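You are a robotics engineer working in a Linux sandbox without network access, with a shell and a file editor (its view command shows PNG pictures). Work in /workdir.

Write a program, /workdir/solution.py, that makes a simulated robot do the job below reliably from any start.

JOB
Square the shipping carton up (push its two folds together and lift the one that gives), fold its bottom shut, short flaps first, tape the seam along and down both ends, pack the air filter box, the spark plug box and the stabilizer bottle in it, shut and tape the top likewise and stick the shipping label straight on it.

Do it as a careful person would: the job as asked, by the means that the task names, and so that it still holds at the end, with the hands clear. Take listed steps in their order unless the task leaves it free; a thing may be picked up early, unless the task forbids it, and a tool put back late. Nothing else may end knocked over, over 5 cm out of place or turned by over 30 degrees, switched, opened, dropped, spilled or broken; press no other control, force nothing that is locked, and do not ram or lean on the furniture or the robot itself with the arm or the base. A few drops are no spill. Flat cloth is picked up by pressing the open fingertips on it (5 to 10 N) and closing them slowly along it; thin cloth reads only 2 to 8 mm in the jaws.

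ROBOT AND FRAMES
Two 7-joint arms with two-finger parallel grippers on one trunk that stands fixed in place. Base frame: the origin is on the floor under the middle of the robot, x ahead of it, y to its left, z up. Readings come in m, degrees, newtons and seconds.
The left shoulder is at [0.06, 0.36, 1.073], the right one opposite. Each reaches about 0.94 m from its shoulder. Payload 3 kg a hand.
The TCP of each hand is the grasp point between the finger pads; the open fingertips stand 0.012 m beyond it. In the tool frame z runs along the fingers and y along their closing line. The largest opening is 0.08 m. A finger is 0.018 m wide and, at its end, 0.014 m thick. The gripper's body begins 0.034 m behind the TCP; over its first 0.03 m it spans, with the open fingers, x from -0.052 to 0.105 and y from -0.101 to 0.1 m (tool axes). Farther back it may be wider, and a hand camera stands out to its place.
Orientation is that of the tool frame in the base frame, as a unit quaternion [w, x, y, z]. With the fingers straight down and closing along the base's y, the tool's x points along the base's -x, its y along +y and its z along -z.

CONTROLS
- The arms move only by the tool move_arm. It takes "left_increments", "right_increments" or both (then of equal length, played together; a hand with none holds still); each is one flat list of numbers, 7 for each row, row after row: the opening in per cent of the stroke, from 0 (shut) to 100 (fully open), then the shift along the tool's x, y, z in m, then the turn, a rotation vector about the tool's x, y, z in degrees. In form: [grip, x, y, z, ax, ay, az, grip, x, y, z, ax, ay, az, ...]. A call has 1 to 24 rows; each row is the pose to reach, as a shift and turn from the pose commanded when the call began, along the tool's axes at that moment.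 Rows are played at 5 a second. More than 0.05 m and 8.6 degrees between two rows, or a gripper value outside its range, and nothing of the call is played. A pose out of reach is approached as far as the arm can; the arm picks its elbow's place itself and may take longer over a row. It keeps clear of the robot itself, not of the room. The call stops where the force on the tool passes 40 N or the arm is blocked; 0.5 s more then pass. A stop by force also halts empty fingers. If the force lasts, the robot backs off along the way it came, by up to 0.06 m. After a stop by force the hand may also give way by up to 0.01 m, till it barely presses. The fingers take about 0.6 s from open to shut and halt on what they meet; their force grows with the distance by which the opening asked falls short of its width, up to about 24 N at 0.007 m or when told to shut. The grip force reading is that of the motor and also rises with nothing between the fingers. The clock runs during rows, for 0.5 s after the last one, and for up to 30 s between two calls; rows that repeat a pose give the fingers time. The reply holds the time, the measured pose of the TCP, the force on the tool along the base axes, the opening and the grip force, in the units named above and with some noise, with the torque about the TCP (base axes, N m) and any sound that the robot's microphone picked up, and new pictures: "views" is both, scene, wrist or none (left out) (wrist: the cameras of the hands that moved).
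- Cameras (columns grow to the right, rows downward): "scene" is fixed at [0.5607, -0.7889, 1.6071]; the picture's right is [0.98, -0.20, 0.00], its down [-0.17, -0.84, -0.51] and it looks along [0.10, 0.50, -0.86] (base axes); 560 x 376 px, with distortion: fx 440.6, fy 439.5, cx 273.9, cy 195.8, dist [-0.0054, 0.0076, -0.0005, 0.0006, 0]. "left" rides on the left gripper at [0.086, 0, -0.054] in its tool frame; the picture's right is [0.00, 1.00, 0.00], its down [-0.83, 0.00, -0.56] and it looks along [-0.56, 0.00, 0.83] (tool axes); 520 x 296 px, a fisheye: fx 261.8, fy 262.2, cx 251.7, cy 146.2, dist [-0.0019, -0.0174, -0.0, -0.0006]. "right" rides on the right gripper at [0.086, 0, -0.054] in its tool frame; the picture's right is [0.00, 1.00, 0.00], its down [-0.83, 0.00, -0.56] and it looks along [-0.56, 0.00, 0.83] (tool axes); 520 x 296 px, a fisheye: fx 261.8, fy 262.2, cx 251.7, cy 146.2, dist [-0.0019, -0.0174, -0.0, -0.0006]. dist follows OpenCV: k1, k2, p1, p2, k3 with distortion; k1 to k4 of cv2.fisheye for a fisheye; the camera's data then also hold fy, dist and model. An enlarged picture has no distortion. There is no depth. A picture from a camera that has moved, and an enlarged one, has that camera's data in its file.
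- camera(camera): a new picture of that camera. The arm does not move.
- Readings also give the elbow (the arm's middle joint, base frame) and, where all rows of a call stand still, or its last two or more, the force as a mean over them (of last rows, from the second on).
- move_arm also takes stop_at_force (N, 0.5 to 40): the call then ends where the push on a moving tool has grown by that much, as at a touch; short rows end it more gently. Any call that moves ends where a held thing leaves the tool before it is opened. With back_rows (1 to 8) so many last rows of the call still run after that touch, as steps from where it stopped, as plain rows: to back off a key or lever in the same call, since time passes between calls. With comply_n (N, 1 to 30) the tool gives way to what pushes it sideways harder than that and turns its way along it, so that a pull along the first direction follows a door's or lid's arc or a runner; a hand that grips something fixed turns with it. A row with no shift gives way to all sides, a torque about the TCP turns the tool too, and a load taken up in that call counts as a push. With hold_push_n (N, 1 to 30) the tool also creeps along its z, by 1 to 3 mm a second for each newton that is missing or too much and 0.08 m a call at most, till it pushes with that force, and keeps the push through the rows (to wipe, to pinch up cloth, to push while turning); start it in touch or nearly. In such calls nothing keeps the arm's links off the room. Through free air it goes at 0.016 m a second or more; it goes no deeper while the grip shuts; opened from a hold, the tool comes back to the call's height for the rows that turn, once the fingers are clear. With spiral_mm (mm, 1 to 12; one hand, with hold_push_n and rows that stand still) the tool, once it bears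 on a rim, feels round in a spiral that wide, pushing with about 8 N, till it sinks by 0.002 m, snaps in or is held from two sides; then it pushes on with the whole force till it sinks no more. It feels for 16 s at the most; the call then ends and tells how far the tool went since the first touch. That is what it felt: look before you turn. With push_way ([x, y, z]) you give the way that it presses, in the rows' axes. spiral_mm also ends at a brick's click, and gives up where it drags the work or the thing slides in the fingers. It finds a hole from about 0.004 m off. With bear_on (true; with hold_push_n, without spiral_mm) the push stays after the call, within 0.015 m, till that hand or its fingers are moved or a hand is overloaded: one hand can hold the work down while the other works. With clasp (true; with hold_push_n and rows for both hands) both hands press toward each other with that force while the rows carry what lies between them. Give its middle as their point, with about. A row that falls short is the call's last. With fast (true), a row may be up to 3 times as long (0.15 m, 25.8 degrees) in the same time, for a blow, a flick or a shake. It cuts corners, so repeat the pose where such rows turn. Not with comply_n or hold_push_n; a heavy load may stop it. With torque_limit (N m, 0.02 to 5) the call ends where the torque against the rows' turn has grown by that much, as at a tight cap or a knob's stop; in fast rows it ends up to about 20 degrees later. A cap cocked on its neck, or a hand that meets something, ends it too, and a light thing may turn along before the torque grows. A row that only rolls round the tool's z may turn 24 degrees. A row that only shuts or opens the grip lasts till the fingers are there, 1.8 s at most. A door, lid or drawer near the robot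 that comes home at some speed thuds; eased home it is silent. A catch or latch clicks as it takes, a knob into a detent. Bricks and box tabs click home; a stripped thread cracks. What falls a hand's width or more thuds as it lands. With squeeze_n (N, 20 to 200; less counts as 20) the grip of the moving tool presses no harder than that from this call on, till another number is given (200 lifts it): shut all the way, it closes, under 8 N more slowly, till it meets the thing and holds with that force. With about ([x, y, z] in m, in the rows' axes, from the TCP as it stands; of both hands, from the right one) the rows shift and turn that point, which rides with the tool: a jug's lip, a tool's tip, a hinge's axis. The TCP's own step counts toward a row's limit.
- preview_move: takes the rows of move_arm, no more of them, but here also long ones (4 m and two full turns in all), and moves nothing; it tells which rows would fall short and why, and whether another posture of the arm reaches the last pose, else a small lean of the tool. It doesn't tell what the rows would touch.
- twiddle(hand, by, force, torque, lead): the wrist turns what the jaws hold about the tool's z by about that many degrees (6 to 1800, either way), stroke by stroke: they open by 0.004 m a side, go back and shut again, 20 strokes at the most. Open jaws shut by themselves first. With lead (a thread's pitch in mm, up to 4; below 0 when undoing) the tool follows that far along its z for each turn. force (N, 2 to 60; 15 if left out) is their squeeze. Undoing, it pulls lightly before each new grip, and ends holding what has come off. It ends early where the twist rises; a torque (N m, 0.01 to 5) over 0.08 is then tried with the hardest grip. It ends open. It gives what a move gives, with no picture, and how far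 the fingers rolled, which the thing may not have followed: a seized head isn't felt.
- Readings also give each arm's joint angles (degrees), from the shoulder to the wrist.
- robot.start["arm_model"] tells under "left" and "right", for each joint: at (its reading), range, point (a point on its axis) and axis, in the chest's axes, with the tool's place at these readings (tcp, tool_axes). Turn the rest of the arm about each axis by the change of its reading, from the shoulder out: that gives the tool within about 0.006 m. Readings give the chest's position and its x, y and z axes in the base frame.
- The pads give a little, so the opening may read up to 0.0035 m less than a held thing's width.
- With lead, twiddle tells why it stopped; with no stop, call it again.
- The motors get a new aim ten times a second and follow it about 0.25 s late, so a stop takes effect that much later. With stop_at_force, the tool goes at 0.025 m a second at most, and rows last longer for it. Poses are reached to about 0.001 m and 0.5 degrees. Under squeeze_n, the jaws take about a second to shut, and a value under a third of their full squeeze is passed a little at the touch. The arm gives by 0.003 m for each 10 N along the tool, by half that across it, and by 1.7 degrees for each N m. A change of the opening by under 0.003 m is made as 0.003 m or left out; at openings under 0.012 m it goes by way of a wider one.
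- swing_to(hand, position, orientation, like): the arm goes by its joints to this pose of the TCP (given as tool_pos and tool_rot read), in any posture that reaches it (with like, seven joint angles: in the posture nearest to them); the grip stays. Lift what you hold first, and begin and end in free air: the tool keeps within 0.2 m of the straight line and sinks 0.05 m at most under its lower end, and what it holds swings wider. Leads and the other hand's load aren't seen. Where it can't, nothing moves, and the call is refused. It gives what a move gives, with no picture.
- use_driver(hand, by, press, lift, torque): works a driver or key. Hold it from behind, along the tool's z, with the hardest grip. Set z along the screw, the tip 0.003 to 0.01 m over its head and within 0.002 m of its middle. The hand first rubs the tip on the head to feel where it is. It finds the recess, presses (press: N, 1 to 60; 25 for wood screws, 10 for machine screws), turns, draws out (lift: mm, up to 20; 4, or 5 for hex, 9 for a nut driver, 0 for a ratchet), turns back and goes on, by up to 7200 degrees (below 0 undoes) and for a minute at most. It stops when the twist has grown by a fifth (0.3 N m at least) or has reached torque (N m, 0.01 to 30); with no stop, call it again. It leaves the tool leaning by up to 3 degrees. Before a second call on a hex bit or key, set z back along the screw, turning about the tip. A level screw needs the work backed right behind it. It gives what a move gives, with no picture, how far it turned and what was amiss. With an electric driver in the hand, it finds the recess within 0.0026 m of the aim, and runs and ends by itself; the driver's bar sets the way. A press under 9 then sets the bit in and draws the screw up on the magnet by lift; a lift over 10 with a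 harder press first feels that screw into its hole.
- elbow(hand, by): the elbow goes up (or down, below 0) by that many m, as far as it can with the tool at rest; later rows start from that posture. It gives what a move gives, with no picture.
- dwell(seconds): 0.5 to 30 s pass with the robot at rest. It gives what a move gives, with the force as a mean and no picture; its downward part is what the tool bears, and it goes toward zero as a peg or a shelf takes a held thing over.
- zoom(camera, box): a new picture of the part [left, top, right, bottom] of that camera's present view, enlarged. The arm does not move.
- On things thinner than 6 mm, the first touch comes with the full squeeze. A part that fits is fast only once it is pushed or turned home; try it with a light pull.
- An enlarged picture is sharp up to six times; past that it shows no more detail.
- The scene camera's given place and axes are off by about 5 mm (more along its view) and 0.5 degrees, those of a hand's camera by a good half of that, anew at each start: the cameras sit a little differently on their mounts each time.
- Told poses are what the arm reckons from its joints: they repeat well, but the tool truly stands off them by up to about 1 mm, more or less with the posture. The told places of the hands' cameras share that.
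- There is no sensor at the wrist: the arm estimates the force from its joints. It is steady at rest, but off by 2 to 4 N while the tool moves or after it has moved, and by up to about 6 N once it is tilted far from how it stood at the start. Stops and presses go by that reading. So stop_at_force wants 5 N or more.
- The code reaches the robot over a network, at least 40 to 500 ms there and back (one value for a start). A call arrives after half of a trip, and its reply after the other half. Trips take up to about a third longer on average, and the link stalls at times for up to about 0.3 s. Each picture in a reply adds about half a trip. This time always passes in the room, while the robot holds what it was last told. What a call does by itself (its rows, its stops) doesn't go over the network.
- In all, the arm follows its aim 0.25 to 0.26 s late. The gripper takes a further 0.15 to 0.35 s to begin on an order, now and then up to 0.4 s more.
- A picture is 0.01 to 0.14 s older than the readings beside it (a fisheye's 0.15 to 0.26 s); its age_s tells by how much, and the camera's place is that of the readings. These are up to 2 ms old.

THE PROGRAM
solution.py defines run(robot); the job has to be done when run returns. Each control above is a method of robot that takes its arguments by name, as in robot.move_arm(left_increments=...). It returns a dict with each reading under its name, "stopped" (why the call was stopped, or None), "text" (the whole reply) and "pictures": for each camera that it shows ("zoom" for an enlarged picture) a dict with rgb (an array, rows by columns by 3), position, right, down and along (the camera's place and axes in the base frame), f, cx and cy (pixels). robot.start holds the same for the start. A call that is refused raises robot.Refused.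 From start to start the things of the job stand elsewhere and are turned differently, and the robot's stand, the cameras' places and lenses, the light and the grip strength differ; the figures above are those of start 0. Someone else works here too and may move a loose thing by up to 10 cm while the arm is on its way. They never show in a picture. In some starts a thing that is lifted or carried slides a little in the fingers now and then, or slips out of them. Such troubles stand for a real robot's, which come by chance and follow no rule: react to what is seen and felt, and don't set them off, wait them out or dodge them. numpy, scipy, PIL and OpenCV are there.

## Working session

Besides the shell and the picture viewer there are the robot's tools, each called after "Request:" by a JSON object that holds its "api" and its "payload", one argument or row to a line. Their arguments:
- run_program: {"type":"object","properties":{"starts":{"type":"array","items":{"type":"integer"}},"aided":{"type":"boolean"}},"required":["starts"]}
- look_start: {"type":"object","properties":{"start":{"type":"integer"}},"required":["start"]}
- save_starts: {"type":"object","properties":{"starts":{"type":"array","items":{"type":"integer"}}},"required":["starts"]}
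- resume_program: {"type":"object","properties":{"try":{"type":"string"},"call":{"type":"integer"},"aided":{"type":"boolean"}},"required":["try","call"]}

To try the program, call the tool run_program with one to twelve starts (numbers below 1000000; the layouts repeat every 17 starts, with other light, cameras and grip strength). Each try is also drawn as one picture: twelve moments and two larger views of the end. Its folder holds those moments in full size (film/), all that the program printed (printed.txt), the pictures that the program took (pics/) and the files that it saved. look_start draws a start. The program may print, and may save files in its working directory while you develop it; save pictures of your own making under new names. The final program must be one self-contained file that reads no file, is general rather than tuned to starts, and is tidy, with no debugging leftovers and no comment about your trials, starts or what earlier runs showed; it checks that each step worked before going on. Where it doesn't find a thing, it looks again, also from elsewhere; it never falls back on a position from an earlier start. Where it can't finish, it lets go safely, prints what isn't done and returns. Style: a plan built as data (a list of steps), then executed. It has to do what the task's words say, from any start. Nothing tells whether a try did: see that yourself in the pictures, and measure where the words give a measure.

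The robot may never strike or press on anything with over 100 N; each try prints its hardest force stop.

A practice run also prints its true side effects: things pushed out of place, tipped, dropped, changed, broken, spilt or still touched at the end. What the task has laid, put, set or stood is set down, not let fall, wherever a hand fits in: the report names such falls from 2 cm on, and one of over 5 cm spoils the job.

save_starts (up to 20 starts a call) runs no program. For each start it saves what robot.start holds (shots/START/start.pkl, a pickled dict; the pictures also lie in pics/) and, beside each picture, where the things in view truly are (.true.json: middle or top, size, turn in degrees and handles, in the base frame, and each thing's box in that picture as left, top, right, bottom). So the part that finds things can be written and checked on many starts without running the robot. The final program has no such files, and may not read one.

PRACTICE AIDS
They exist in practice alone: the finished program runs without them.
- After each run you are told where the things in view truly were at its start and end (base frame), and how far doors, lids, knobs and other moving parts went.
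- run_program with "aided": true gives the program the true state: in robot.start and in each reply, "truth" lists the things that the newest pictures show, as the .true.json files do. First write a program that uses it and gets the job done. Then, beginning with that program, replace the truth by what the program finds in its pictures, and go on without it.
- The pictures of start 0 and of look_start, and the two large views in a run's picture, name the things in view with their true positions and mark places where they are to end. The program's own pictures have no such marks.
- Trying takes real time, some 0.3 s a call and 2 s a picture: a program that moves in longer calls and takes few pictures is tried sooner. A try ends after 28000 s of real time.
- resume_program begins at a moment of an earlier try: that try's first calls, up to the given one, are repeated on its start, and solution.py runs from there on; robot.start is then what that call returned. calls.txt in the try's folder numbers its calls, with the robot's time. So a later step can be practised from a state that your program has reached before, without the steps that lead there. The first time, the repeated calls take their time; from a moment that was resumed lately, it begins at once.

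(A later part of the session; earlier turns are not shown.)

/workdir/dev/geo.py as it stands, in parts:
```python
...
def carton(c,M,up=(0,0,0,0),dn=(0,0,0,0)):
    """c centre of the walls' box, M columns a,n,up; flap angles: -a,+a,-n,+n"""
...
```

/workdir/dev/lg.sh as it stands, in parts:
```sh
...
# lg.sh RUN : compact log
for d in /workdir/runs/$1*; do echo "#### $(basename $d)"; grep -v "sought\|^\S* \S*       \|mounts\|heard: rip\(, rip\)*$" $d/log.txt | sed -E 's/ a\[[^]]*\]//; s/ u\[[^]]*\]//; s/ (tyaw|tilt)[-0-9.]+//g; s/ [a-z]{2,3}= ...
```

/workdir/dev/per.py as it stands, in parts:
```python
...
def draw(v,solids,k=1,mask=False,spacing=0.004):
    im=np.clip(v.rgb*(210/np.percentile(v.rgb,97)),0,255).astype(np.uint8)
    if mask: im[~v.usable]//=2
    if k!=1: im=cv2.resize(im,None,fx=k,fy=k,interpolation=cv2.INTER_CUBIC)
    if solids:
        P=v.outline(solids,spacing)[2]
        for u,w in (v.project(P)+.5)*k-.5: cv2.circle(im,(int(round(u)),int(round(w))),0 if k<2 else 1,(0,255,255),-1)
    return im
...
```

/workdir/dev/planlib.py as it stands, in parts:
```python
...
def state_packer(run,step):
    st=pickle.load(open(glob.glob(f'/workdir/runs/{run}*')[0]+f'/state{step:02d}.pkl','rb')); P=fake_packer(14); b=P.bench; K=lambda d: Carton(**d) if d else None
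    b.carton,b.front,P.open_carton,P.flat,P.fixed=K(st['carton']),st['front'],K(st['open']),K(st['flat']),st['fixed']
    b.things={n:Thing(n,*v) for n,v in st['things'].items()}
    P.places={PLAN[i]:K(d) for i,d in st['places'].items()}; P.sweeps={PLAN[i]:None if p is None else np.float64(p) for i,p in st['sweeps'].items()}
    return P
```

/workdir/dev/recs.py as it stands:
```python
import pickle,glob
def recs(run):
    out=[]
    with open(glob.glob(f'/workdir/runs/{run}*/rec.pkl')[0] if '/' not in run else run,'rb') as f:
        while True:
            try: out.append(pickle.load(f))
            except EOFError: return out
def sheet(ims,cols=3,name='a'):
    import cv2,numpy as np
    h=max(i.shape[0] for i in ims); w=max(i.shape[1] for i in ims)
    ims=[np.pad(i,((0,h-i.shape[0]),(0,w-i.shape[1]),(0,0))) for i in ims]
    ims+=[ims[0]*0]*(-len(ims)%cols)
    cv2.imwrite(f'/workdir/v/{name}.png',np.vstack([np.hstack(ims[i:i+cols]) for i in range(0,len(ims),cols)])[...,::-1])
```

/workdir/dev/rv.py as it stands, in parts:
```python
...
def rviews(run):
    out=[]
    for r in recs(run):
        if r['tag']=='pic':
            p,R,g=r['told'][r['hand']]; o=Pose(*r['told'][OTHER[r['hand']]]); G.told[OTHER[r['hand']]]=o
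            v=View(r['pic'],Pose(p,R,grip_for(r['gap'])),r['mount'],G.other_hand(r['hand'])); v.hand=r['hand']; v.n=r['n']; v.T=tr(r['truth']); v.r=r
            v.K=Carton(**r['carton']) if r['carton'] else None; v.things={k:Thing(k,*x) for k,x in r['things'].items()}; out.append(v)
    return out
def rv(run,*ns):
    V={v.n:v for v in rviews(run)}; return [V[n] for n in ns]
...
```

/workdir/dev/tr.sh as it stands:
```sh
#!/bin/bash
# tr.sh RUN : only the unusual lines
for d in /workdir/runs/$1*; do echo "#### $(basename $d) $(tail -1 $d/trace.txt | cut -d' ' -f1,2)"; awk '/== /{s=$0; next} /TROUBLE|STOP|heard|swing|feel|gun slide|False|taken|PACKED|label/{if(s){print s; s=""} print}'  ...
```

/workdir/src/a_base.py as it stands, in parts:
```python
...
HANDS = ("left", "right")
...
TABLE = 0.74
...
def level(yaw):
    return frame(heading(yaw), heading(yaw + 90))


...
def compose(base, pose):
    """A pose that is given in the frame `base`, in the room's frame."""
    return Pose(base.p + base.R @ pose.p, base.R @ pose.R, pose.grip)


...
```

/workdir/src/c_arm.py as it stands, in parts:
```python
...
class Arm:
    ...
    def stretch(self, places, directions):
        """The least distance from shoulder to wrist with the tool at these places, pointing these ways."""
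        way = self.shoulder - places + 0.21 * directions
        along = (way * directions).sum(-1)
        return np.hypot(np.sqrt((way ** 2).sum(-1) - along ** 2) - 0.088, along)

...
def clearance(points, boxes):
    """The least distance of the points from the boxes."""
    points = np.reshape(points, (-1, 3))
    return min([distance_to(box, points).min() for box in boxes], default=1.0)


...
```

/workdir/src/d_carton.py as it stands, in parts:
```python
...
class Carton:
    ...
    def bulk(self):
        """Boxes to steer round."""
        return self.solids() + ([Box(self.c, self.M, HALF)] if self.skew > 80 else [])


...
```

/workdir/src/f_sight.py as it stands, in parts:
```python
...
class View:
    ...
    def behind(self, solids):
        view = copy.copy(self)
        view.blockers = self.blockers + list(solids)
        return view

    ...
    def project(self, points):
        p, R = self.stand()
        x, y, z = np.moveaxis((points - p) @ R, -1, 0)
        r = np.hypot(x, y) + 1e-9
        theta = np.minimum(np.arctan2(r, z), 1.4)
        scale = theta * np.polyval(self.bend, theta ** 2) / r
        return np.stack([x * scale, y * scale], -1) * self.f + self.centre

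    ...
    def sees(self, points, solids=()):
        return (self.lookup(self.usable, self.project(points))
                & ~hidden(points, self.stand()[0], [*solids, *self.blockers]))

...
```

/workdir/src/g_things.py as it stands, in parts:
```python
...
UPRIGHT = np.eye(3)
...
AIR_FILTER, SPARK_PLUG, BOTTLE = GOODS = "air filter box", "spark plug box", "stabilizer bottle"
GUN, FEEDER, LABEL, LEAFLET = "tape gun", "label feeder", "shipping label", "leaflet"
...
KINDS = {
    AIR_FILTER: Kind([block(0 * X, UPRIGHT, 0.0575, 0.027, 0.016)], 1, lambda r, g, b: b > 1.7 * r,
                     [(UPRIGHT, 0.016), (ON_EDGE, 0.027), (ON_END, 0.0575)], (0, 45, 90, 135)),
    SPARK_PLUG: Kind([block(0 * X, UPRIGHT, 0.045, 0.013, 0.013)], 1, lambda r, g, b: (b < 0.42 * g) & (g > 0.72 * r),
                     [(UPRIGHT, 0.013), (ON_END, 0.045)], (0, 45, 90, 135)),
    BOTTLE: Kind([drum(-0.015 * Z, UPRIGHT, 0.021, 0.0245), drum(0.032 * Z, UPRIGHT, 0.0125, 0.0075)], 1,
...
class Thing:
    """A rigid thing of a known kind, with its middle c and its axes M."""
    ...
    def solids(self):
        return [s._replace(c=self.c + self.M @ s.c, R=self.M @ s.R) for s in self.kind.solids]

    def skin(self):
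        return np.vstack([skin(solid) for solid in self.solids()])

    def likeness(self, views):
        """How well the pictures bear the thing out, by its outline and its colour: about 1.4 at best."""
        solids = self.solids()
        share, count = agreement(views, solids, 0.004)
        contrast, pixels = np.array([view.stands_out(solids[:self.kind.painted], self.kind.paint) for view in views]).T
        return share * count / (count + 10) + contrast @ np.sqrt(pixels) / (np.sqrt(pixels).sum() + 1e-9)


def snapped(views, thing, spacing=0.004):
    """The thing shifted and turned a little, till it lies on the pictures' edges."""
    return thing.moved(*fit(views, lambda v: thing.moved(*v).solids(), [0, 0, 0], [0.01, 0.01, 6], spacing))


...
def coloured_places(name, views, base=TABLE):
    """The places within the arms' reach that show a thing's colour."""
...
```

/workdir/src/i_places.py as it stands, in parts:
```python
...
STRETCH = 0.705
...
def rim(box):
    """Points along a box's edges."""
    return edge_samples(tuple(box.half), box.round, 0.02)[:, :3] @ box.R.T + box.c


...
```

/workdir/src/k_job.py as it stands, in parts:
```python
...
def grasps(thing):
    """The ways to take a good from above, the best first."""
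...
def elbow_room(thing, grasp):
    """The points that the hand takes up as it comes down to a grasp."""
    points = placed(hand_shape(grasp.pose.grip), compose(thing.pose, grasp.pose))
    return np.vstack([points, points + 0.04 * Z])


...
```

```bash
cd /workdir && echo 5; grep -n "air filter" runs/082_start5/log.txt | cut -c1-170 | head -12; echo 11; sed -n '/== 8 /,$p' runs/082_start11/log.txt | grep -v "heard: rip\|feel\|swing" | sed -E 's/ a\[[^]]*\]//; s/ u\[[^]]*\]//; s/ [a-z]{2,3}=-?[0-9]+//g; s/  +/ /g' | cut -c1-150 | grep -v "look \[" | head -70
```

```text
5
6:[16 39s]       air filter box c[0.5997 0.0697 0.756 ] yaw81 ERR[-1.3 -0.3  0. ] tyaw82.0 tilt0
61:[232 652s] == 14 pack the air filter box  cpu59
62:[232 652s]    take left air filter box
63:[234 659s]    confirm True 1.11 moved[2.6 2.4 0. ] air filter box c[0.6024 0.072  0.756 ] yaw81 ERR[1.4 2.  0. ] tyaw82.0 tilt0
65:[236 663s]    TROUBLE the hand met something at the air filter box
67:[242 672s]    sought  air filter box c[0.566  0.0448 0.756 ] yaw-9 ERR[-35.  -25.2   0. ] tyaw82.0 tilt0
69:[242 672s]    take right air filter box
70:[245 684s]    confirm False 0.61 moved[0. 0. 0.] air filter box c[0.566  0.0448 0.756 ] yaw-9 ERR[-35.  -25.2   0. ] tyaw82.0 tilt0
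71:[245 684s]    TROUBLE the air filter box is not where it was
73:[252 700s]    sought  air filter box c[0.5656 0.0445 0.756 ] yaw-8 ERR[-35.4 -25.5   0. ] tyaw82.0 tilt0
75:[252 700s]    take right air filter box
76:[255 712s]    confirm False 0.64 moved[0. 0. 0.] air filter box c[0.5656 0.0445 0.756 ] yaw-8 ERR[-35.4 -25.5   0. ] tyaw82.0 tilt0
11
[135 355s] == 8 tape the bottom seam cpu46
[135 355s] take right tape gun
[137 360s] confirm True 1.50 moved[-0.2 -0.5 0. ] tape gun c[ 0.8916 -0.6603 0.769 ] yaw25 ERR[0.6 0.7 0. ] tyaw24.0 tilt0
[141 367s] taken gap 21.8 34.7
[145 374s] take right tape gun
[147 376s] confirm True 1.58 moved[-2.6 1.7 0. ] tape gun c[ 0.8327 -0.6378 0.769 ] yaw26 ERR[-1.3 0.2 0. ] tyaw25.0 tilt0
[151 383s] taken gap 21.8 35.2
[157 399s] gun slide [-3. 0. 0.] turn [0. 0. 0.] (array([-1.2, 0.1, -2. ]), 89)
[186 462s] ** heard: snap
[195 480s] take right tape gun
[197 482s] confirm True 1.49 moved[0.5 3. 0. ] tape gun c[ 0.8332 -0.6347 0.769 ] yaw26 ERR[-1.8 -0.7 0. ] tyaw25.0 tilt0
[201 489s] taken gap 21.8 35.1
[210 506s] sought tape gun c[ 0.8936 -0.658 0.769 ] yaw26
[210 506s] TROUBLE the tape does not run from wall to wall
[210 506s] recover
[214 510s] take right tape gun
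[216 515s] confirm True 1.51 moved[-0.6 1.1 0. ] tape gun c[ 0.893 -0.6569 0.769 ] yaw25 ERR[1. 1.1 0. ] tyaw25.0 tilt0
[220 522s] taken gap 21.8 34.8
[224 529s] take right tape gun
[226 531s] confirm True 1.60 moved[-3.2 0.5 0. ] tape gun c[ 0.8339 -0.6373 0.769 ] yaw26 ERR[-1.1 -0.3 0. ] tyaw26.0 tilt0
[230 538s] taken gap 21.8 34.6
[235 553s] gun slide [-3. 0. 0.] turn [0. 0. 0.] (array([-1.2, -0.7, -1.6]), 90)
[264 616s] ** heard: snap
[270 630s] STOP stopped in row 2 (right hand): the held thing left the tool; the commanded pose is now the measured one [array([ 3., -0., -1.]), array
[270 630s] TROUBLE the right arm stopped short (stopped in row 2 (right hand): the held thing left the tool; the commanded pose is now the measured on
[270 630s] recover
[279 648s] sought tape gun c[ 0.8419 -0.6485 0.769 ] yaw24
[279 648s] take right tape gun
[281 652s] confirm True 1.50 moved[-0.8 0.8 0. ] tape gun c[ 0.8411 -0.6477 0.769 ] yaw23 ERR[0.1 0.3 0. ] tyaw23.0 tilt0
[285 659s] taken gap 21.8 35.1
[293 672s] sought tape gun c[ 0.892 -0.6551 0.769 ] yaw27
[293 672s] == 9 tip it on one end cpu55
[308 712s] == 10 stand it on its bottom cpu56
[320 740s] == 11 spread the short top flaps cpu57
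[330 762s] == 12 turn the carton for packing cpu59
[343 789s] == 13 spread the long top flaps cpu61
[353 812s] == 14 pack the air filter box cpu62
[353 812s] take left air filter box
[355 817s] confirm True 1.02 moved[1.7 2.7 0. ] air filter box c[0.6349 0.152 0.756 ] yaw82 ERR[0.9 1. 0. ] tyaw-98.0 tilt0
[359 826s] taken gap 52.2 19.4
[362 830s] STOP stopped in row 5 (left hand): the force on the tool changed by as much as was asked; the commanded pose now lies on the row's line, as
[365 834s] sought air filter box c[0.6326 0.0756 0.756 ] yaw84 ERR[-0.4 1.6 0. ] tyaw-97.0 tilt0
[365 834s] take right air filter box
[369 846s] confirm True 1.05 moved[ 0.5 -2.4 0. ] air filter box c[0.6331 0.0732 0.756 ] yaw83 ERR[ 0.1 -0.8 0. ] tyaw-97.0 tilt0
[373 855s] taken gap 52.2 19.5
[374 856s] ** heard: thud
[374 856s] STOP stopped in row 4 (right hand): the held thing left the tool; the commanded pose is now the measured one [array([ 2., -1., -1.]), array
[374 856s] TROUBLE the right arm stopped short (stopped in row 4 (right hand): the held thing left the tool; the commanded pose is now the measured on
[374 856s] recover
[381 871s] sought air filter box c[0.6305 0.0718 0.756 ] yaw85 ERR[-0.5 0.8 0. ] tyaw-94.0 tilt0
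[381 871s] take right air filter box
[385 883s] confirm True 1.03 moved[ 1.2 -2.1 0. ] air filter box c[0.6317 0.0697 0.756 ] yaw85 ERR[ 0.7 -1.3 0. ] tyaw-94.0 tilt0
[389 891s] taken gap 52.2 19.8
[396 908s] sought PACKED air filter box c[ 0.6576 -0.1808 0.7626] yaw90 ERR[-1.4 0.2 -0.4] tyaw90.0 tilt0
[396 908s] == 15 pack the spark plug box cpu68
[396 908s] take left spark plug box
[398 913s] confirm True 1.34 moved[0.2 1.8 0. ] spark plug box c[0.7343 0.2022 0.753 ] yaw106 ERR[ 0.3 -0.8 0. ] tyaw105.0 tilt0
[402 921s] taken gap 25.2 20.0
[408 930s] sought spark plug box c[0.6336 0.1536 0.753 ] yaw106 ERR[-0.4 2.6 0. ] tyaw106.0 tilt0
[408 930s] take right spark plug box
[412 941s] confirm True 1.33 moved[ 1. -2.5 0. ] spark plug box c[0.6346 0.1511 0.753 ] yaw105 ERR[0.6 0.1 0. ] tyaw106.0 tilt0
[416 949s] taken gap 25.2 19.8
[423 966s] sought PACKED spark plug box c[ 0.7528 -0.1797 0.7596] yaw87 ERR[ 1.8 -0.7 -0.4] tyaw-89.0 tilt0
[423 966s] == 16 pack the stabilizer bottle cpu71
[423 966s] take right stabilizer bottle
[425 970s] confirm True 1.09 moved[ 1.8 -1.5 0. ] stabilizer bottle c[0.7305 0.0984 0.7795] yaw4 ERR[ 0.5 -1.6 0.5] tyaw-145.0 tilt0
[429 978s] taken gap 25.2 16.9
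[430 980s] ** heard: thud
[430 980s] STOP stopped in row 5 (right hand): the held thing left the tool; the commanded pose is now the measured one [array([ 2., 0., -0.]), array(
[430 980s] TROUBLE the right arm stopped short (stopped in row 5 (right hand): the held thing left the tool; the commanded pose is now the measured on
```

```bash
cd /workdir && cat dev/rv.py dev/planlib.py; for s in 1 2 3 6; do dev/tr.sh 082_start$s 130 | grep "####\|feel\|TROUBLE\|False"; done
```

```text
exec(open('/workdir/dev/per.py').read())
def rviews(run):
    out=[]
    for r in recs(run):
        if r['tag']=='pic':
            p,R,g=r['told'][r['hand']]; o=Pose(*r['told'][OTHER[r['hand']]]); G.told[OTHER[r['hand']]]=o
            v=View(r['pic'],Pose(p,R,grip_for(r['gap'])),r['mount'],G.other_hand(r['hand'])); v.hand=r['hand']; v.n=r['n']; v.T=tr(r['truth']); v.r=r
            v.K=Carton(**r['carton']) if r['carton'] else None; v.things={k:Thing(k,*x) for k,x in r['things'].items()}; out.append(v)
    return out
def rv(run,*ns):
    V={v.n:v for v in rviews(run)}; return [V[n] for n in ns]
if __name__=='__main__' and len(sys.argv)>1 and sys.argv[0].endswith('rv.py'):
    R=[r for r in recs(sys.argv[1]) if r['tag']=='pic']
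    if len(sys.argv)==2: print([(r['n'],r['hand'][0]) for r in R])
    else:
        k=float(sys.argv[2]); ims=[cv2.resize(np.asarray(r['pic']['rgb'],np.uint8),None,fx=k,fy=k,interpolation=cv2.INTER_CUBIC) for r in R if str(r['n']) in sys.argv[3:]]
        sheet(ims,min(len(ims),max(1,int(1600/(520*k)))))
exec(open('/workdir/dev/per.py').read())
L=pickle.load(open('/workdir/dev/layouts.pkl','rb'))
def fake_packer(n):
    P=Packer(Fake(14)); b=P.bench; b.front=L[n]['front']; b.things={k:Thing(k,*v) for k,v in L[n].items() if k in KINDS}; b.carton=lying(*L[n]['flat'],2)
    P.log=[]; P.flat=b.carton; P.get_ready=lambda s:None
    def take(hand,name,grasp,lift=0): t=b.things.pop(name); P.held[hand]=t,grasp; P.log.append(f'{hand[0]}:{name[:3]}({t.c[0]*100:.0f},{t.c[1]*100:.0f}){"P"*bool(grasp.packs)}')
    def put(hand,pose,*a): P.rig.told[hand]=pose; n=P.held[hand][0].name; P.drop_from_mind(hand); c=b.things[n].c; P.log[-1]+=f'>({c[0]*100:.0f},{c[1]*100:.0f})'
    P.take,P.put=take,put; b.seek=b.review=lambda *a:None; b.view=lambda *a:None
    return P
def state_packer(run,step):
    st=pickle.load(open(glob.glob(f'/workdir/runs/{run}*')[0]+f'/state{step:02d}.pkl','rb')); P=fake_packer(14); b=P.bench; K=lambda d: Carton(**d) if d else None
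    b.carton,b.front,P.open_carton,P.flat,P.fixed=K(st['carton']),st['front'],K(st['open']),K(st['flat']),st['fixed']
    b.things={n:Thing(n,*v) for n,v in st['things'].items()}
    P.places={PLAN[i]:K(d) for i,d in st['places'].items()}; P.sweeps={PLAN[i]:None if p is None else np.float64(p) for i,p in st['sweeps'].items()}
    return P
#### 082_start1 430 1085.0
[141 382s] feel 15.0 3.7 gap 22.1
[148 394s] feel 10.5 10.5 gap 22.1
[159 426s] feel 9.0 4.9 gap 22.1
[372 930s] feel 15.0 4.4 gap 22.1
[378 940s] feel 7.5 10.0 gap 22.1
[389 972s] feel 10.5 5.5 gap 22.1
#### 082_start11 452 1013.0
[49 129s] TROUBLE could not lay the flat carton straight
[165 411s] feel 15.0 6.1 gap 21.8
[173 424s] feel 13.5 9.9 gap 21.8
[182 454s] feel 6.0 5.3 gap 21.8
[210 506s] TROUBLE the tape does not run from wall to wall
[242 564s] feel 15.0 3.5 gap 21.8
[250 577s] feel 12.0 8.6 gap 21.8
[260 608s] feel 7.5 5.7 gap 21.8
[270 630s] TROUBLE the right arm stopped short ( 2 (right hand): the held thing left the tool 
[374 856s] TROUBLE the right arm stopped short ( 4 (right hand): the held thing left the tool 
[430 980s] TROUBLE the right arm stopped short ( 5 (right hand): the held thing left the tool 
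[436 993s] TROUBLE the stabilizer bottle cannot be moved
[440 998s] TROUBLE the stabilizer bottle cannot be moved
[444 1003s] TROUBLE the stabilizer bottle cannot be moved
[448 1008s] TROUBLE the stabilizer bottle cannot be moved
#### 082_start2 446 1254.0
[141 430s] feel 15.0 4.1 gap 22.1
[147 442s] feel 9.0 8.0 gap 22.1
[157 476s] feel 7.5 7.2 gap 22.1
[383 1076s] feel 15.0 3.3 gap 22.1
[390 1089s] feel 10.5 8.9 gap 22.1
[401 1125s] feel 9.0 5.8 gap 22.1
#### 082_start3 433 1125.1
[127 355s] feel 13.5 3.4 gap 22.1
[134 367s] feel 10.5 9.6 gap 22.1
[144 399s] feel 7.5 4.6 gap 21.9
[373 967s] feel 15.0 5.0 gap 22.1
[380 979s] feel 10.5 10.1 gap 22.1
[390 1011s] feel 9.0 6.2 gap 21.9
#### 082_start6 457 1327.8
[116 376s] feel 12.0 5.4 gap 22.0
[123 391s] feel 10.5 8.2 gap 22.0
[134 427s] feel 10.5 4.9 gap 22.0
[239 713s] confirm False 0.12 moved[0. 0. 0.] spark plug box c[0.7385 0.0684 0.753 ] yaw138 ERR[ 6.5 -85.6 0. ] tyaw-41.0 tilt0
[239 713s] TROUBLE the spark plug box is not where it was
[255 754s] TROUBLE the left arm stopped short ( 5 (left hand): the held thing left the tool 
[397 1144s] feel 13.5 4.6 gap 22.0
[405 1160s] feel 12.0 11.5 gap 22.0
[416 1197s] feel 10.5 5.0 gap 21.8
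```

```bash
cd /workdir && awk '$1>=233 && $1<=238' runs/082_start5/trace.txt | cut -d'|' -f1,2 | cut -c1-130; python3 dev/rv.py 082_start5 | tr -d "(),'" | tr ' ' '\n' | paste -sd' ' | grep -o "23[0-9] .*" | cut -c1-200; python3 dev/rv.py 082_start5 1.5 234 241 242 245
```

```text
233 658.7 move | l [0.5939 0.0341 0.8426] F[1 1 0] g80.1/0 q[  2  36  31 109 -27  42 -50] 
234 658.7 came | l [0.5939 0.0341 0.8426] F[1 1 0] g80.1/0 q[  2  36  31 109 -27  42 -50] 
235 660.8 move | l [0.5969 0.0368 0.7975] F[0 0 2] g80.1/0 q[  4  41  28 108 -30  38 -49] 
236 662.9 move | l [0.5982 0.0355 0.7791] F[0 1 2] g80.1/0 q[  4  44  28 107 -33  36 -46] 
237 664.8 move | l [0.5983 0.0357 0.7793] F[1 1 3] g80.1/0 q[  4  44  28 107 -33  36 -47] 
238 667.5 move | l [0.5973 0.0367 0.859 ] F[2 0 0] g80.1/0 q[  0  35  33 110 -27  43 -50] 
231 l 232 r 234 l 241 l 242 r 245 r 251 l 252 r 255 r 261 l 262 r 265 r 270 l 271 r 274 r 280 l 281 r]
```

View /workdir/v/a.png

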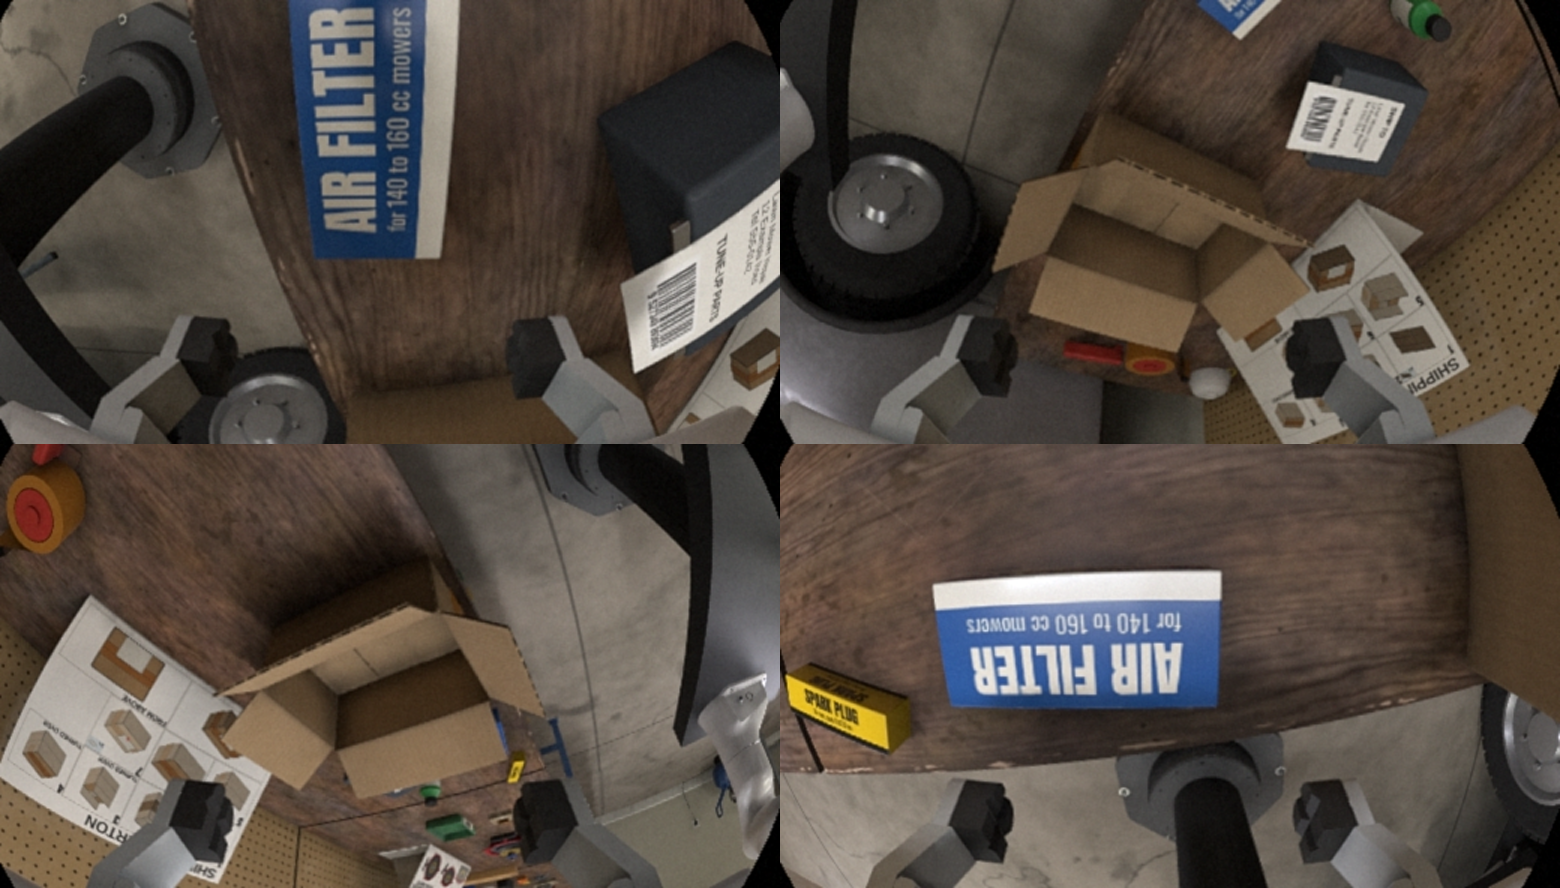

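```bash
cd /workdir && cat dev/per.py dev/off.py dev/plantest.py | cut -c1-220; sed -n 3,10p runs/082_start8/log.txt | cut -c1-150; python3 dev/rv.py 082_start8 | cut -c1-200; grep -n "sought  stab" runs/082_start11/log.txt | tail -2
```

```text
import sys; sys.path.insert(0,'/workdir/dev')
exec(open('/workdir/dev/off.py').read())
from recs import recs,sheet
def tr(t):
    if not t: return {}
    return {x['name'].replace('shipping carton ',''):x for x in (t['things'] if isinstance(t,dict) else t)}
def survey_views(run):
    M={h:np.zeros(6) for h in HANDS}; V=[]; T={}
    for r in recs(run):
        if r['tag']=='pic':
            p,R,g=r['told'][r['hand']]; v=View(r['pic'],Pose(p,R,grip_for(r['gap'])),M[r['hand']]); v.hand=r['hand']; V.append(v); T.update(tr(r['truth']))
    return V,M,T
def draw(v,solids,k=1,mask=False,spacing=0.004):
    im=np.clip(v.rgb*(210/np.percentile(v.rgb,97)),0,255).astype(np.uint8)
    if mask: im[~v.usable]//=2
    if k!=1: im=cv2.resize(im,None,fx=k,fy=k,interpolation=cv2.INTER_CUBIC)
    if solids:
        P=v.outline(solids,spacing)[2]
        for u,w in (v.project(P)+.5)*k-.5: cv2.circle(im,(int(round(u)),int(round(w))),0 if k<2 else 1,(0,255,255),-1)
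    return im
def calibrated(run):
    V,M,T=survey_views(run); t=T['shipping carton']; K=lying(np.array(t['centre'])+0.075*heading(t['yaw']),t['yaw'],2)
    def model(q):
        M['left'][:]=q[3:9]; M['right'][:]=q[9:]; return K.moved(*q[:3]).solids()
    q=fit(V,model,[0]*15,[.02,.02,5]+([.003]*3+[.0055]*3)*2,reaches=(9,7,5,3,2,2),noise=4); model(q)
    return V,T,K.moved(*q[:3])
import glob,pickle,time
exec(''.join(open(f).read() for f in sorted(glob.glob('/workdir/src/[a-z]_*.py'))))
np.set_printoptions(precision=3, suppress=True, linewidth=170)
class Fake:
    class Refused(Exception): pass
    def __init__(s,n): s.start=pickle.load(open(f'/workdir/shots/{n}/start.pkl','rb'))
G=Rig(Fake(14))
def feas(h,poses,boxes=(),q=False):
    d=densify(poses); o=[(round(G.ease(h,d,q0,list(boxes))),tuple(int(v) for v in q0.round())) for q0 in G.arms[h].postures(poses[0])]
    b=max(o,default=(-9,None)); return b if q else b[0]
def clr(poses,boxes): return round(1000*min(clearance(placed(hand_shape(p.grip),p),boxes) for p in densify(poses)))
def low(poses): return round(min(placed(hand_shape(p.grip),p)[:,2].min() for p in densify(poses)),3)
exec(open('/workdir/dev/planlib.py').read())
for n in map(int,sys.argv[1:]):
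    t0=time.time(); P=fake_packer(n); b=P.bench
    b.review=lambda v: [b.packed.__setitem__(k,b.things.pop(k)) for k in list(b.things) if k in GOODS and np.linalg.norm((b.things[k].c-b.carton.c)[:2])<.1 and b.carton.skew>80]
    try:
        P.arrange(None); P.log.append('|')
        for s in PLAN[2:]:
            if s.action is Packer.pack: P.pack(s)
            elif s.strokes and s.action is Packer.handle or s.action is Packer.tape:
                if s.action is Packer.tape:
                    K=b.carton; g=compose(b.things[GUN].pose,GUN_GRASP); P.log.append(f"[tape({K.c[0]*100:.0f},{K.c[1]*100:.0f},{K.yaw:.0f}) ease{P.rig.best_ease('right',path_of('right',taping(K,K))):.0f} gun{P.rig.arms[
                P.bench.carton=P.outcome(s,P.bench.carton)
            if len(P.sweeps)>1: P.sweeps.pop(s,None)
    except Trouble as e: P.log.append('!!!'+str(e))
    print(n,f'{time.time()-t0:.0f}s',*P.log,flush=True)
[16 33s]       leaflet c[ 1.097  -0.3809  0.8711] yaw1
[16 33s]       label feeder c[0.901  0.0409 0.815 ] yaw3 ERR[-1.  -1.1  0. ] tyaw-87.0 tilt0
[16 33s]       tape gun c[ 0.7837 -0.5653  0.769 ] yaw33 ERR[ 0.7 -0.3  0. ] tyaw33.0 tilt0
[16 33s]       air filter box c[0.7809 0.136  0.756 ] yaw-32 ERR[-0.1 -0.   0. ] tyaw147.0 tilt0
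[16 33s]       spark plug box c[0.6874 0.0162 0.753 ] yaw60 ERR[ 0.4 -0.8  0. ] tyaw-120.0 tilt0
[16 33s]       stabilizer bottle c[0.9016 0.2036 0.761 ] yaw0 ERR[  5.6   4.6 -18. ] tyaw-169.0 tilt0
[16 33s]    mounts {'left': array([-0.001 , -0.0024,  0.0078,  0.0069,  0.002 , -0.0019]), 'right': array([-0.0003,  0.0003, -0.0012, -0.0008,  0.0024
[16 33s] == 1 clear a place to work  cpu22
[(3, 'r'), (5, 'r'), (7, 'r'), (9, 'r'), (12, 'l'), (14, 'l'), (16, 'l'), (21, 'l'), (22, 'r'), (25, 'l'), (26, 'r'), (29, 'l'), (30, 'r'), (33, 'l'), (34, 'r'), (37, 'l'), (38, 'r')]
140:[436 993s]    sought  stabilizer bottle c[0.794  0.0642 0.761 ] yaw0 ERR[-0.   0.2  0. ] tyaw-118.0 tilt90
```

```bash
cd /workdir && cat > /tmp/t.py <<'E'
exec(open('/workdir/dev/rv.py').read().split("if __name__")[0])
V=[v for v in rviews('082_start8') if v.n<=16]; P=pickle.load(open('runs/082_start8/state01.pkl','rb'))
for v in V: v.mount=P['mounts'][v.hand]
th={k:Thing(k,*x) for k,x in P['things'].items()}; others=[s for k,t in th.items() if k!=BOTTLE for s in t.solids()]
V=[v.behind(others) for v in V]
T=Thing(BOTTLE,[.896,.199,.7795],UPRIGHT)
print(coloured_places(BOTTLE,V))
for t in (th[BOTTLE],T,snapped(V,T)):
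    print(t.c,[ (v.n,round(t.likeness([v]),2),round(v.sees(np.vstack([rim(s) for s in t.solids()])).mean(),2),round(np.linalg.norm(v.p-t.c),2)) for v in V if v.sees(t.c[None]).any()], t.likeness(V))
sheet([draw(v,th[BOTTLE].solids(),1.5) for v in V[4:]],3)
E
python3 /tmp/t.py
```

```text
[array([ 0.541, -0.522,  0.779]), array([ 0.539, -0.094,  0.779]), array([0.889, 0.186, 0.779]), array([0.874, 0.145, 0.779]), array([ 0.55 , -0.436,  0.779])]
[0.902 0.204 0.761] [(3, np.float64(1.34), np.float64(1.0), np.float64(0.8)), (9, np.float64(0.76), np.float64(0.4), np.float64(0.9))] 1.0456850427098026
[0.896 0.199 0.779] [(3, np.float64(1.28), np.float64(1.0), np.float64(0.79))] 1.230159231614953
[0.897 0.2   0.779] [(3, np.float64(1.27), np.float64(1.0), np.float64(0.79))] 1.2029950205411453
```

View /workdir/v/a.png

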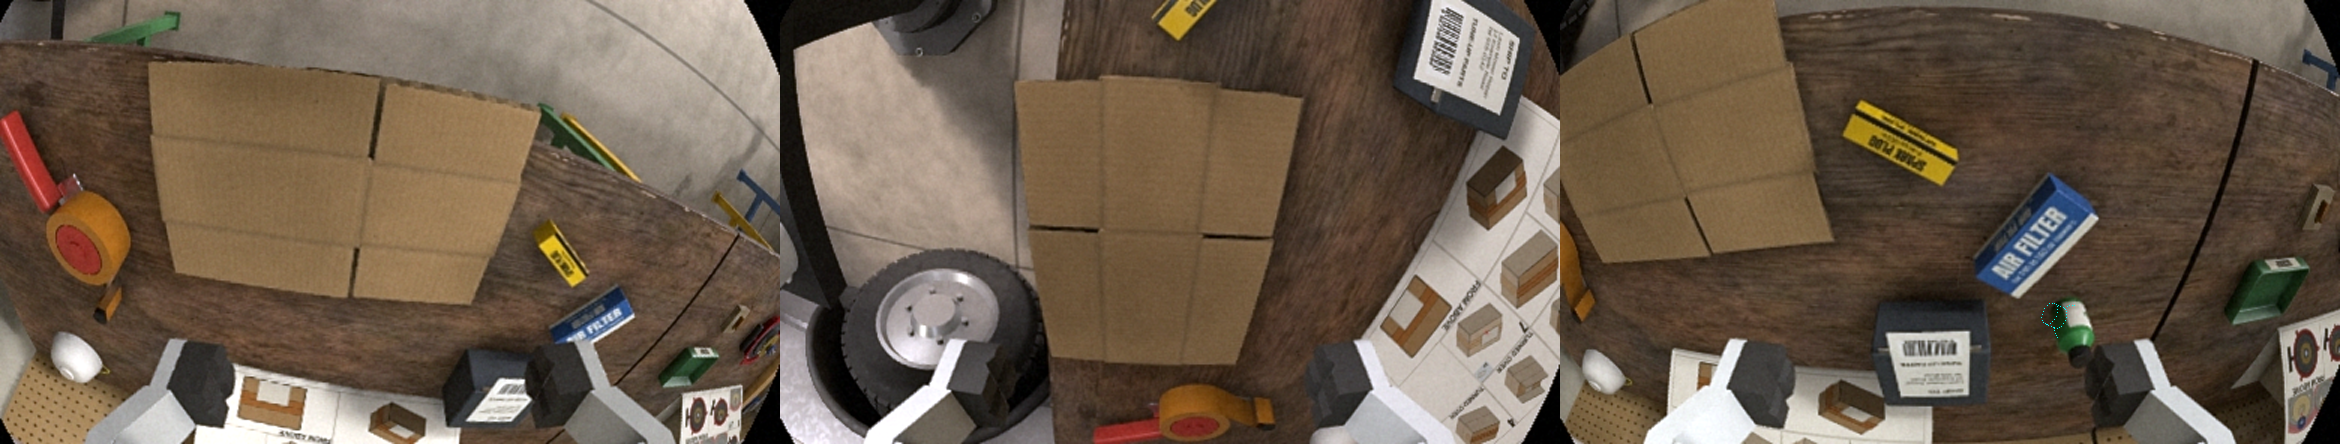

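```bash
cd /workdir && cat > /tmp/t.py <<'E'
exec(open('/workdir/dev/planlib.py').read())
P=state_packer('082_start11',16); b=P.bench
r=[r for r in recs('082_start11') if r['tag']=='pic'][-1]
b.things={k:Thing(k,*x) for k,x in r['things'].items()}; t=b.things[BOTTLE]; print(t.c,t.M, b.things[FEEDER].c)
boxes=b.solids(BOTTLE)+b.carton.bulk(); print('clear',clearance(t.skin(),boxes))
for h in HANDS:
    o=[]
    for g in grasps(t):
        pose=compose(t.pose,g.pose); pts=elbow_room(t,g)
        o.append((round(P.rig.arms[h].stretch(pose.p,pose.R[:,2]),3),round(pts[:,2].min()-TABLE,3),round(clearance(pts,boxes),3),g.packs))
    print(h,len(o),sorted(o,key=lambda x:-min(x[2],x[1],STRETCH-x[0]))[:5])
E
python3 /tmp/t.py | sed 's/np.float64//g'; python3 dev/rv.py 082_start11 1.5 435 436
```

```text
[0.794 0.064 0.761] [[ 0.    -0.481  0.877]
 [ 0.    -0.877 -0.481]
 [ 1.     0.     0.   ]] [0.849 0.108 0.815]
clear 0.0038973548017053466
left 180 [((0.644), (0.005), (0.0), False), ((0.644), (0.005), (0.0), False), ((0.614), (0.004), (0.0), False), ((0.638), (0.003), (0.0), False), ((0.638), (0.005), (0.0), False)]
right 180 [((0.7), (0.005), (0.0), False), ((0.7), (0.005), (0.0), False), ((0.689), (0.004), (0.0), False), ((0.697), (0.003), (0.0), False), ((0.697), (0.005), (0.0), False)]
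```

View /workdir/v/a.png

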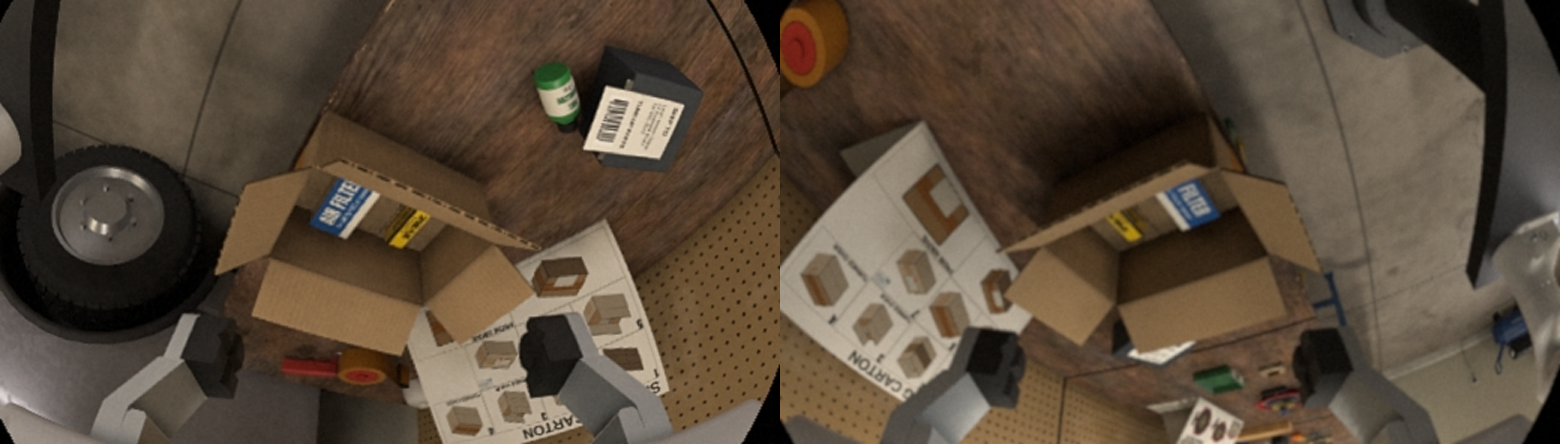

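```bash
cd /workdir && python3 dev/rv.py 081_start0 | tr -d "(),'" | cut -c1-260; cat > /tmp/t.py <<'E'
exec(open('/workdir/dev/rv.py').read().split("if __name__")[0])
def true_gun(t):
    c,h=np.array(t['centre']),np.array(t['handles'][0]); o=[]
    for i,(M,z) in enumerate(KINDS[GUN].stances):
        M=level(t['yaw'])@M; o.append((np.linalg.norm(c+M@[-.0933,-.0175,0]-h)+abs(c[2]-TABLE-z)+abs(np.degrees(np.arccos(M[2,2]))-t['tilt'])/2000,i,M))
    return Thing(GUN,c,min(o,key=lambda x:x[0])[2])
def crop(v,g,k=3,w=85,h=62):
    im=draw(v,g.solids(),k); u,x=np.clip(v.project(g.c),[w,h],v.size-[w,h]).astype(int); return im[(x-h)*k:(x+h)*k,(u-w)*k:(u+w)*k]
ims=[]
for run,ns in (('081_start0',(146,148,150,182,184,186)),('075_start0',(168,171)),('075_start9',(255,256,258))):
    for v in rviews(run):
        if v.n in ns and 'red tape gun' in v.T: ims.append(crop(v,true_gun(v.T['red tape gun'])))
sheet(ims,3)
E
python3 /tmp/t.py
```

```text
[131 r 143 l 144 r 146 r 148 r 150 r 152 r 162 r 164 r 166 r 168 r 179 l 180 r 182 r 186 r 188 r 190 r 192 r 194 r 200 l 201 r 203 r 205 r 207 r 212 l 213 r 215 r 217 r 219 r 225 l 226 r 228 r 230 r 232 r]
```

View /workdir/v/a.png

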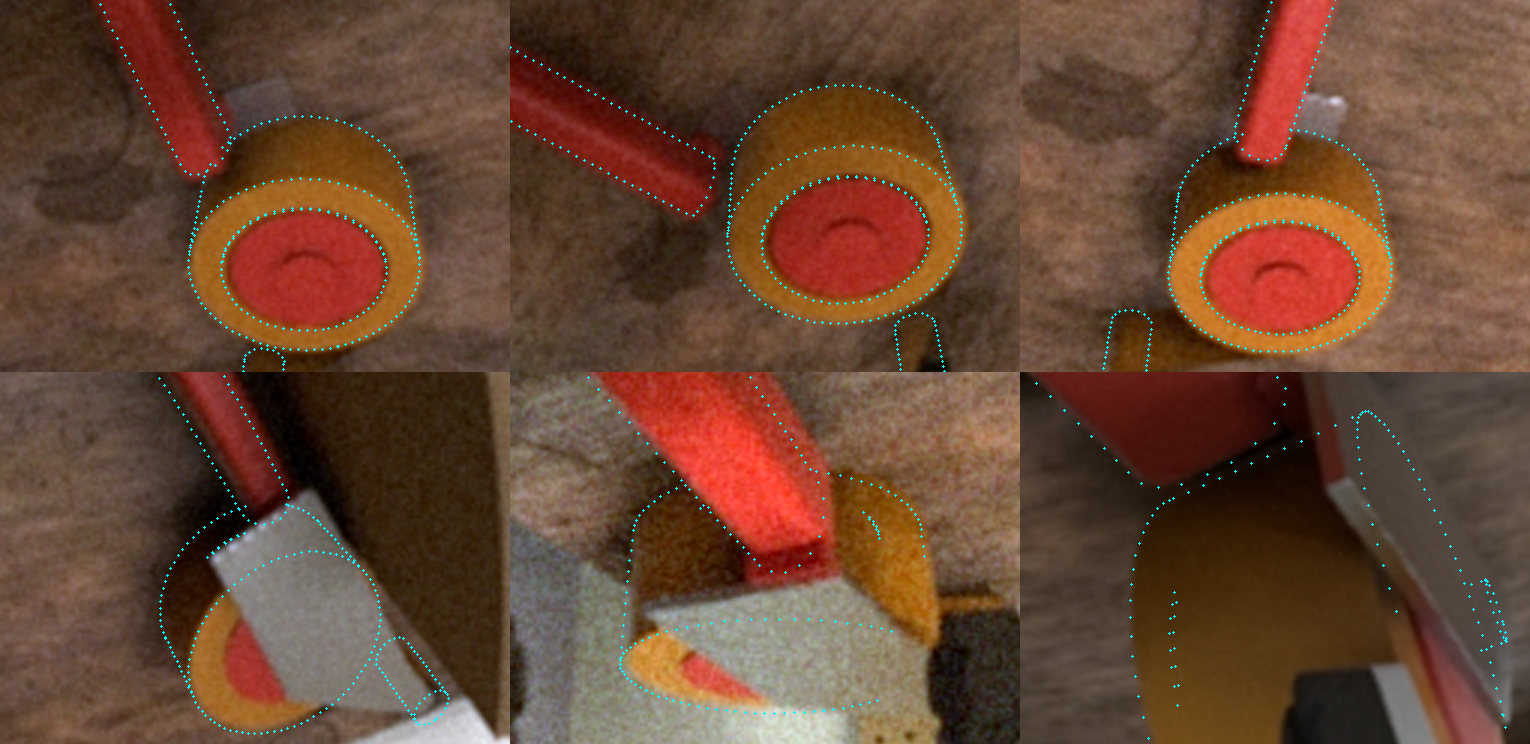

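```bash
cd /workdir && for s in 7 11; do sed -n '/== 8 /,/TROUBLE/p' runs/082_start$s/log.txt | grep "heard\|feel\|look\|slide" | sed -E 's/ a\[[^]]*\]//; s/ u\[[^]]*\]//; s/ [a-z]{2,3}=-?[0-9]+//g; s/  +/ /g' | cut -c1-130;  sed -n '/== 2 /,/== 3 /p' runs/082_start$s/log.txt | grep "look" | sed -E 's/ a\[[^]]*\]//; s/ u\[[^]]*\]//; s/ [a-z]{2,3}=-?[0-9]+//g; s/  +/ /g' | cut -c1-130; done; awk '$1>=172 && $1<=181' runs/082_start7/trace.txt | sed -E 's/\| l [^|]*//' | cut -c1-70; python3 dev/rv.py 082_start7 1.5 214 215 273 274
```

```text
[168 452s] gun slide [1.5 0. 0. ] turn [0. 8. 0.] (array([-1.6, -1.3, -0.6]), 81)
[179 470s] feel 16.5 7.1 gap 22.1
[186 482s] feel 12.0 8.7 gap 22.1
[187 486s] ** heard: rip, rip
[190 498s] ** heard: rip, rip, rip
[191 502s] ** heard: rip
[196 513s] ** heard: rip
[197 514s] feel 10.5 5.2 gap 21.8
[198 516s] ** heard: rip
[200 521s] ** heard: snap
[215 555s] look [0.61] 0.61 1 c[ 0.6708 -0.1948 0.8665] yaw-6.8 skew88 fl[90. 90. 90. 90.] ERR[-2.2 -0.8 0.5] max3.8 tyaw-6.0 tilt
[68 182s] look [0.48] 0.76 15 c[ 0.6706 -0.2709 0.746 ] yaw-93.4 skew2 fl[0. 0. 0. 0.] ERR[-0.4 -0.9 -0.3] max1.3 tyaw-93.0 tilt0
[72 192s] look [0.77] 0.77 1 c[ 0.6704 -0.2706 0.746 ] yaw-93.4 skew2 fl[0. 0. 0. 0.] ERR[-0.6 -0.6 -0.2] max1.3 tyaw-93.0 tilt0
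[81 210s] look [0.75] 0.75 1 c[ 0.6627 -0.252 0.7457] yaw-90.3 skew2 fl[0. 0. 0. 0.] ERR[-0.3 -0.5 -0.5] max1.7 tyaw-90.0 tilt0
[157 399s] gun slide [-3. 0. 0.] turn [0. 0. 0.] (array([-1.2, 0.1, -2. ]), 89)
[165 411s] ** heard: rip
[165 411s] feel 15.0 6.1 gap 21.8
[166 413s] ** heard: rip
[167 416s] ** heard: rip
[173 424s] feel 13.5 9.9 gap 21.8
[174 429s] ** heard: rip, rip, rip
[177 441s] ** heard: rip, rip, rip
[178 445s] ** heard: rip
[182 454s] ** heard: rip
[182 454s] feel 6.0 5.3 gap 21.8
[184 458s] ** heard: rip
[186 462s] ** heard: snap
[210 506s] look [0.58] 0.58 1 c[ 0.7037 -0.1897 0.8665] yaw-5.3 skew90 fl[90. 90. 90. 90.] ERR[-0.7 1.1 0.5] max1.8 tyaw-5.0 tilt9
[49 129s] look [0.74] 0.74 1 c[ 0.6707 -0.2588 0.7458] yaw-86.6 skew2 fl[0. 0. 0. 0.] ERR[ 0.3 0.1 -0.6] max1.0 tyaw-86.0 tilt0
[53 133s] look [0.73] 0.73 1 c[ 0.6709 -0.2589 0.746 ] yaw-86.5 skew2 fl[0. 0. 0. 0.] ERR[ 0.4 0.1 -0.3] max0.9 tyaw-86.0 tilt0
[61 149s] look [0.74] 0.74 1 c[ 0.6626 -0.2507 0.7459] yaw-88.1 skew2 fl[0. 0. 0. 0.] ERR[ 0.4 0.3 -0.3] max1.1 tyaw-88.0 tilt0
172 459.9 move | r [ 0.7976 -0.2318  1.0642] F[ 3 -1 -5] g22.1/44 q[-4
173 461.3 move | r [ 0.7964 -0.2314  1.0648] F[ 4 -1 -6] g22.1/44 q[-4
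174 462.7 move | r [ 0.7951 -0.2318  1.0649] F[ 4 -1 -5] g22.1/43 q[-4
175 464.1 move | r [ 0.7945 -0.2318  1.0649] F[ 5 -1 -6] g22.1/44 q[-4
176 465.6 move | r [ 0.7929 -0.2309  1.0651] F[ 6 -2 -5] g22.1/44 q[-4
177 466.9 move | r [ 0.7913 -0.2308  1.0651] F[ 5 -1 -4] g22.1/44 q[-4
178 468.4 move | r [ 0.7902 -0.2309  1.0652] F[ 6 -2 -4] g22.1/44 q[-4
179 469.8 move | r [ 0.7889 -0.2312  1.0653] F[ 6 -2 -5] g22.1/43 q[-4
180 471.8 move | r [ 0.7843 -0.2291  1.0852] F[ 6 -2 -6] g22.4/44 q[-5
181 474.4 move | r [ 0.7797 -0.2274  1.122 ] F[ 0 -1 -5] g22.1/44 q[-5
```

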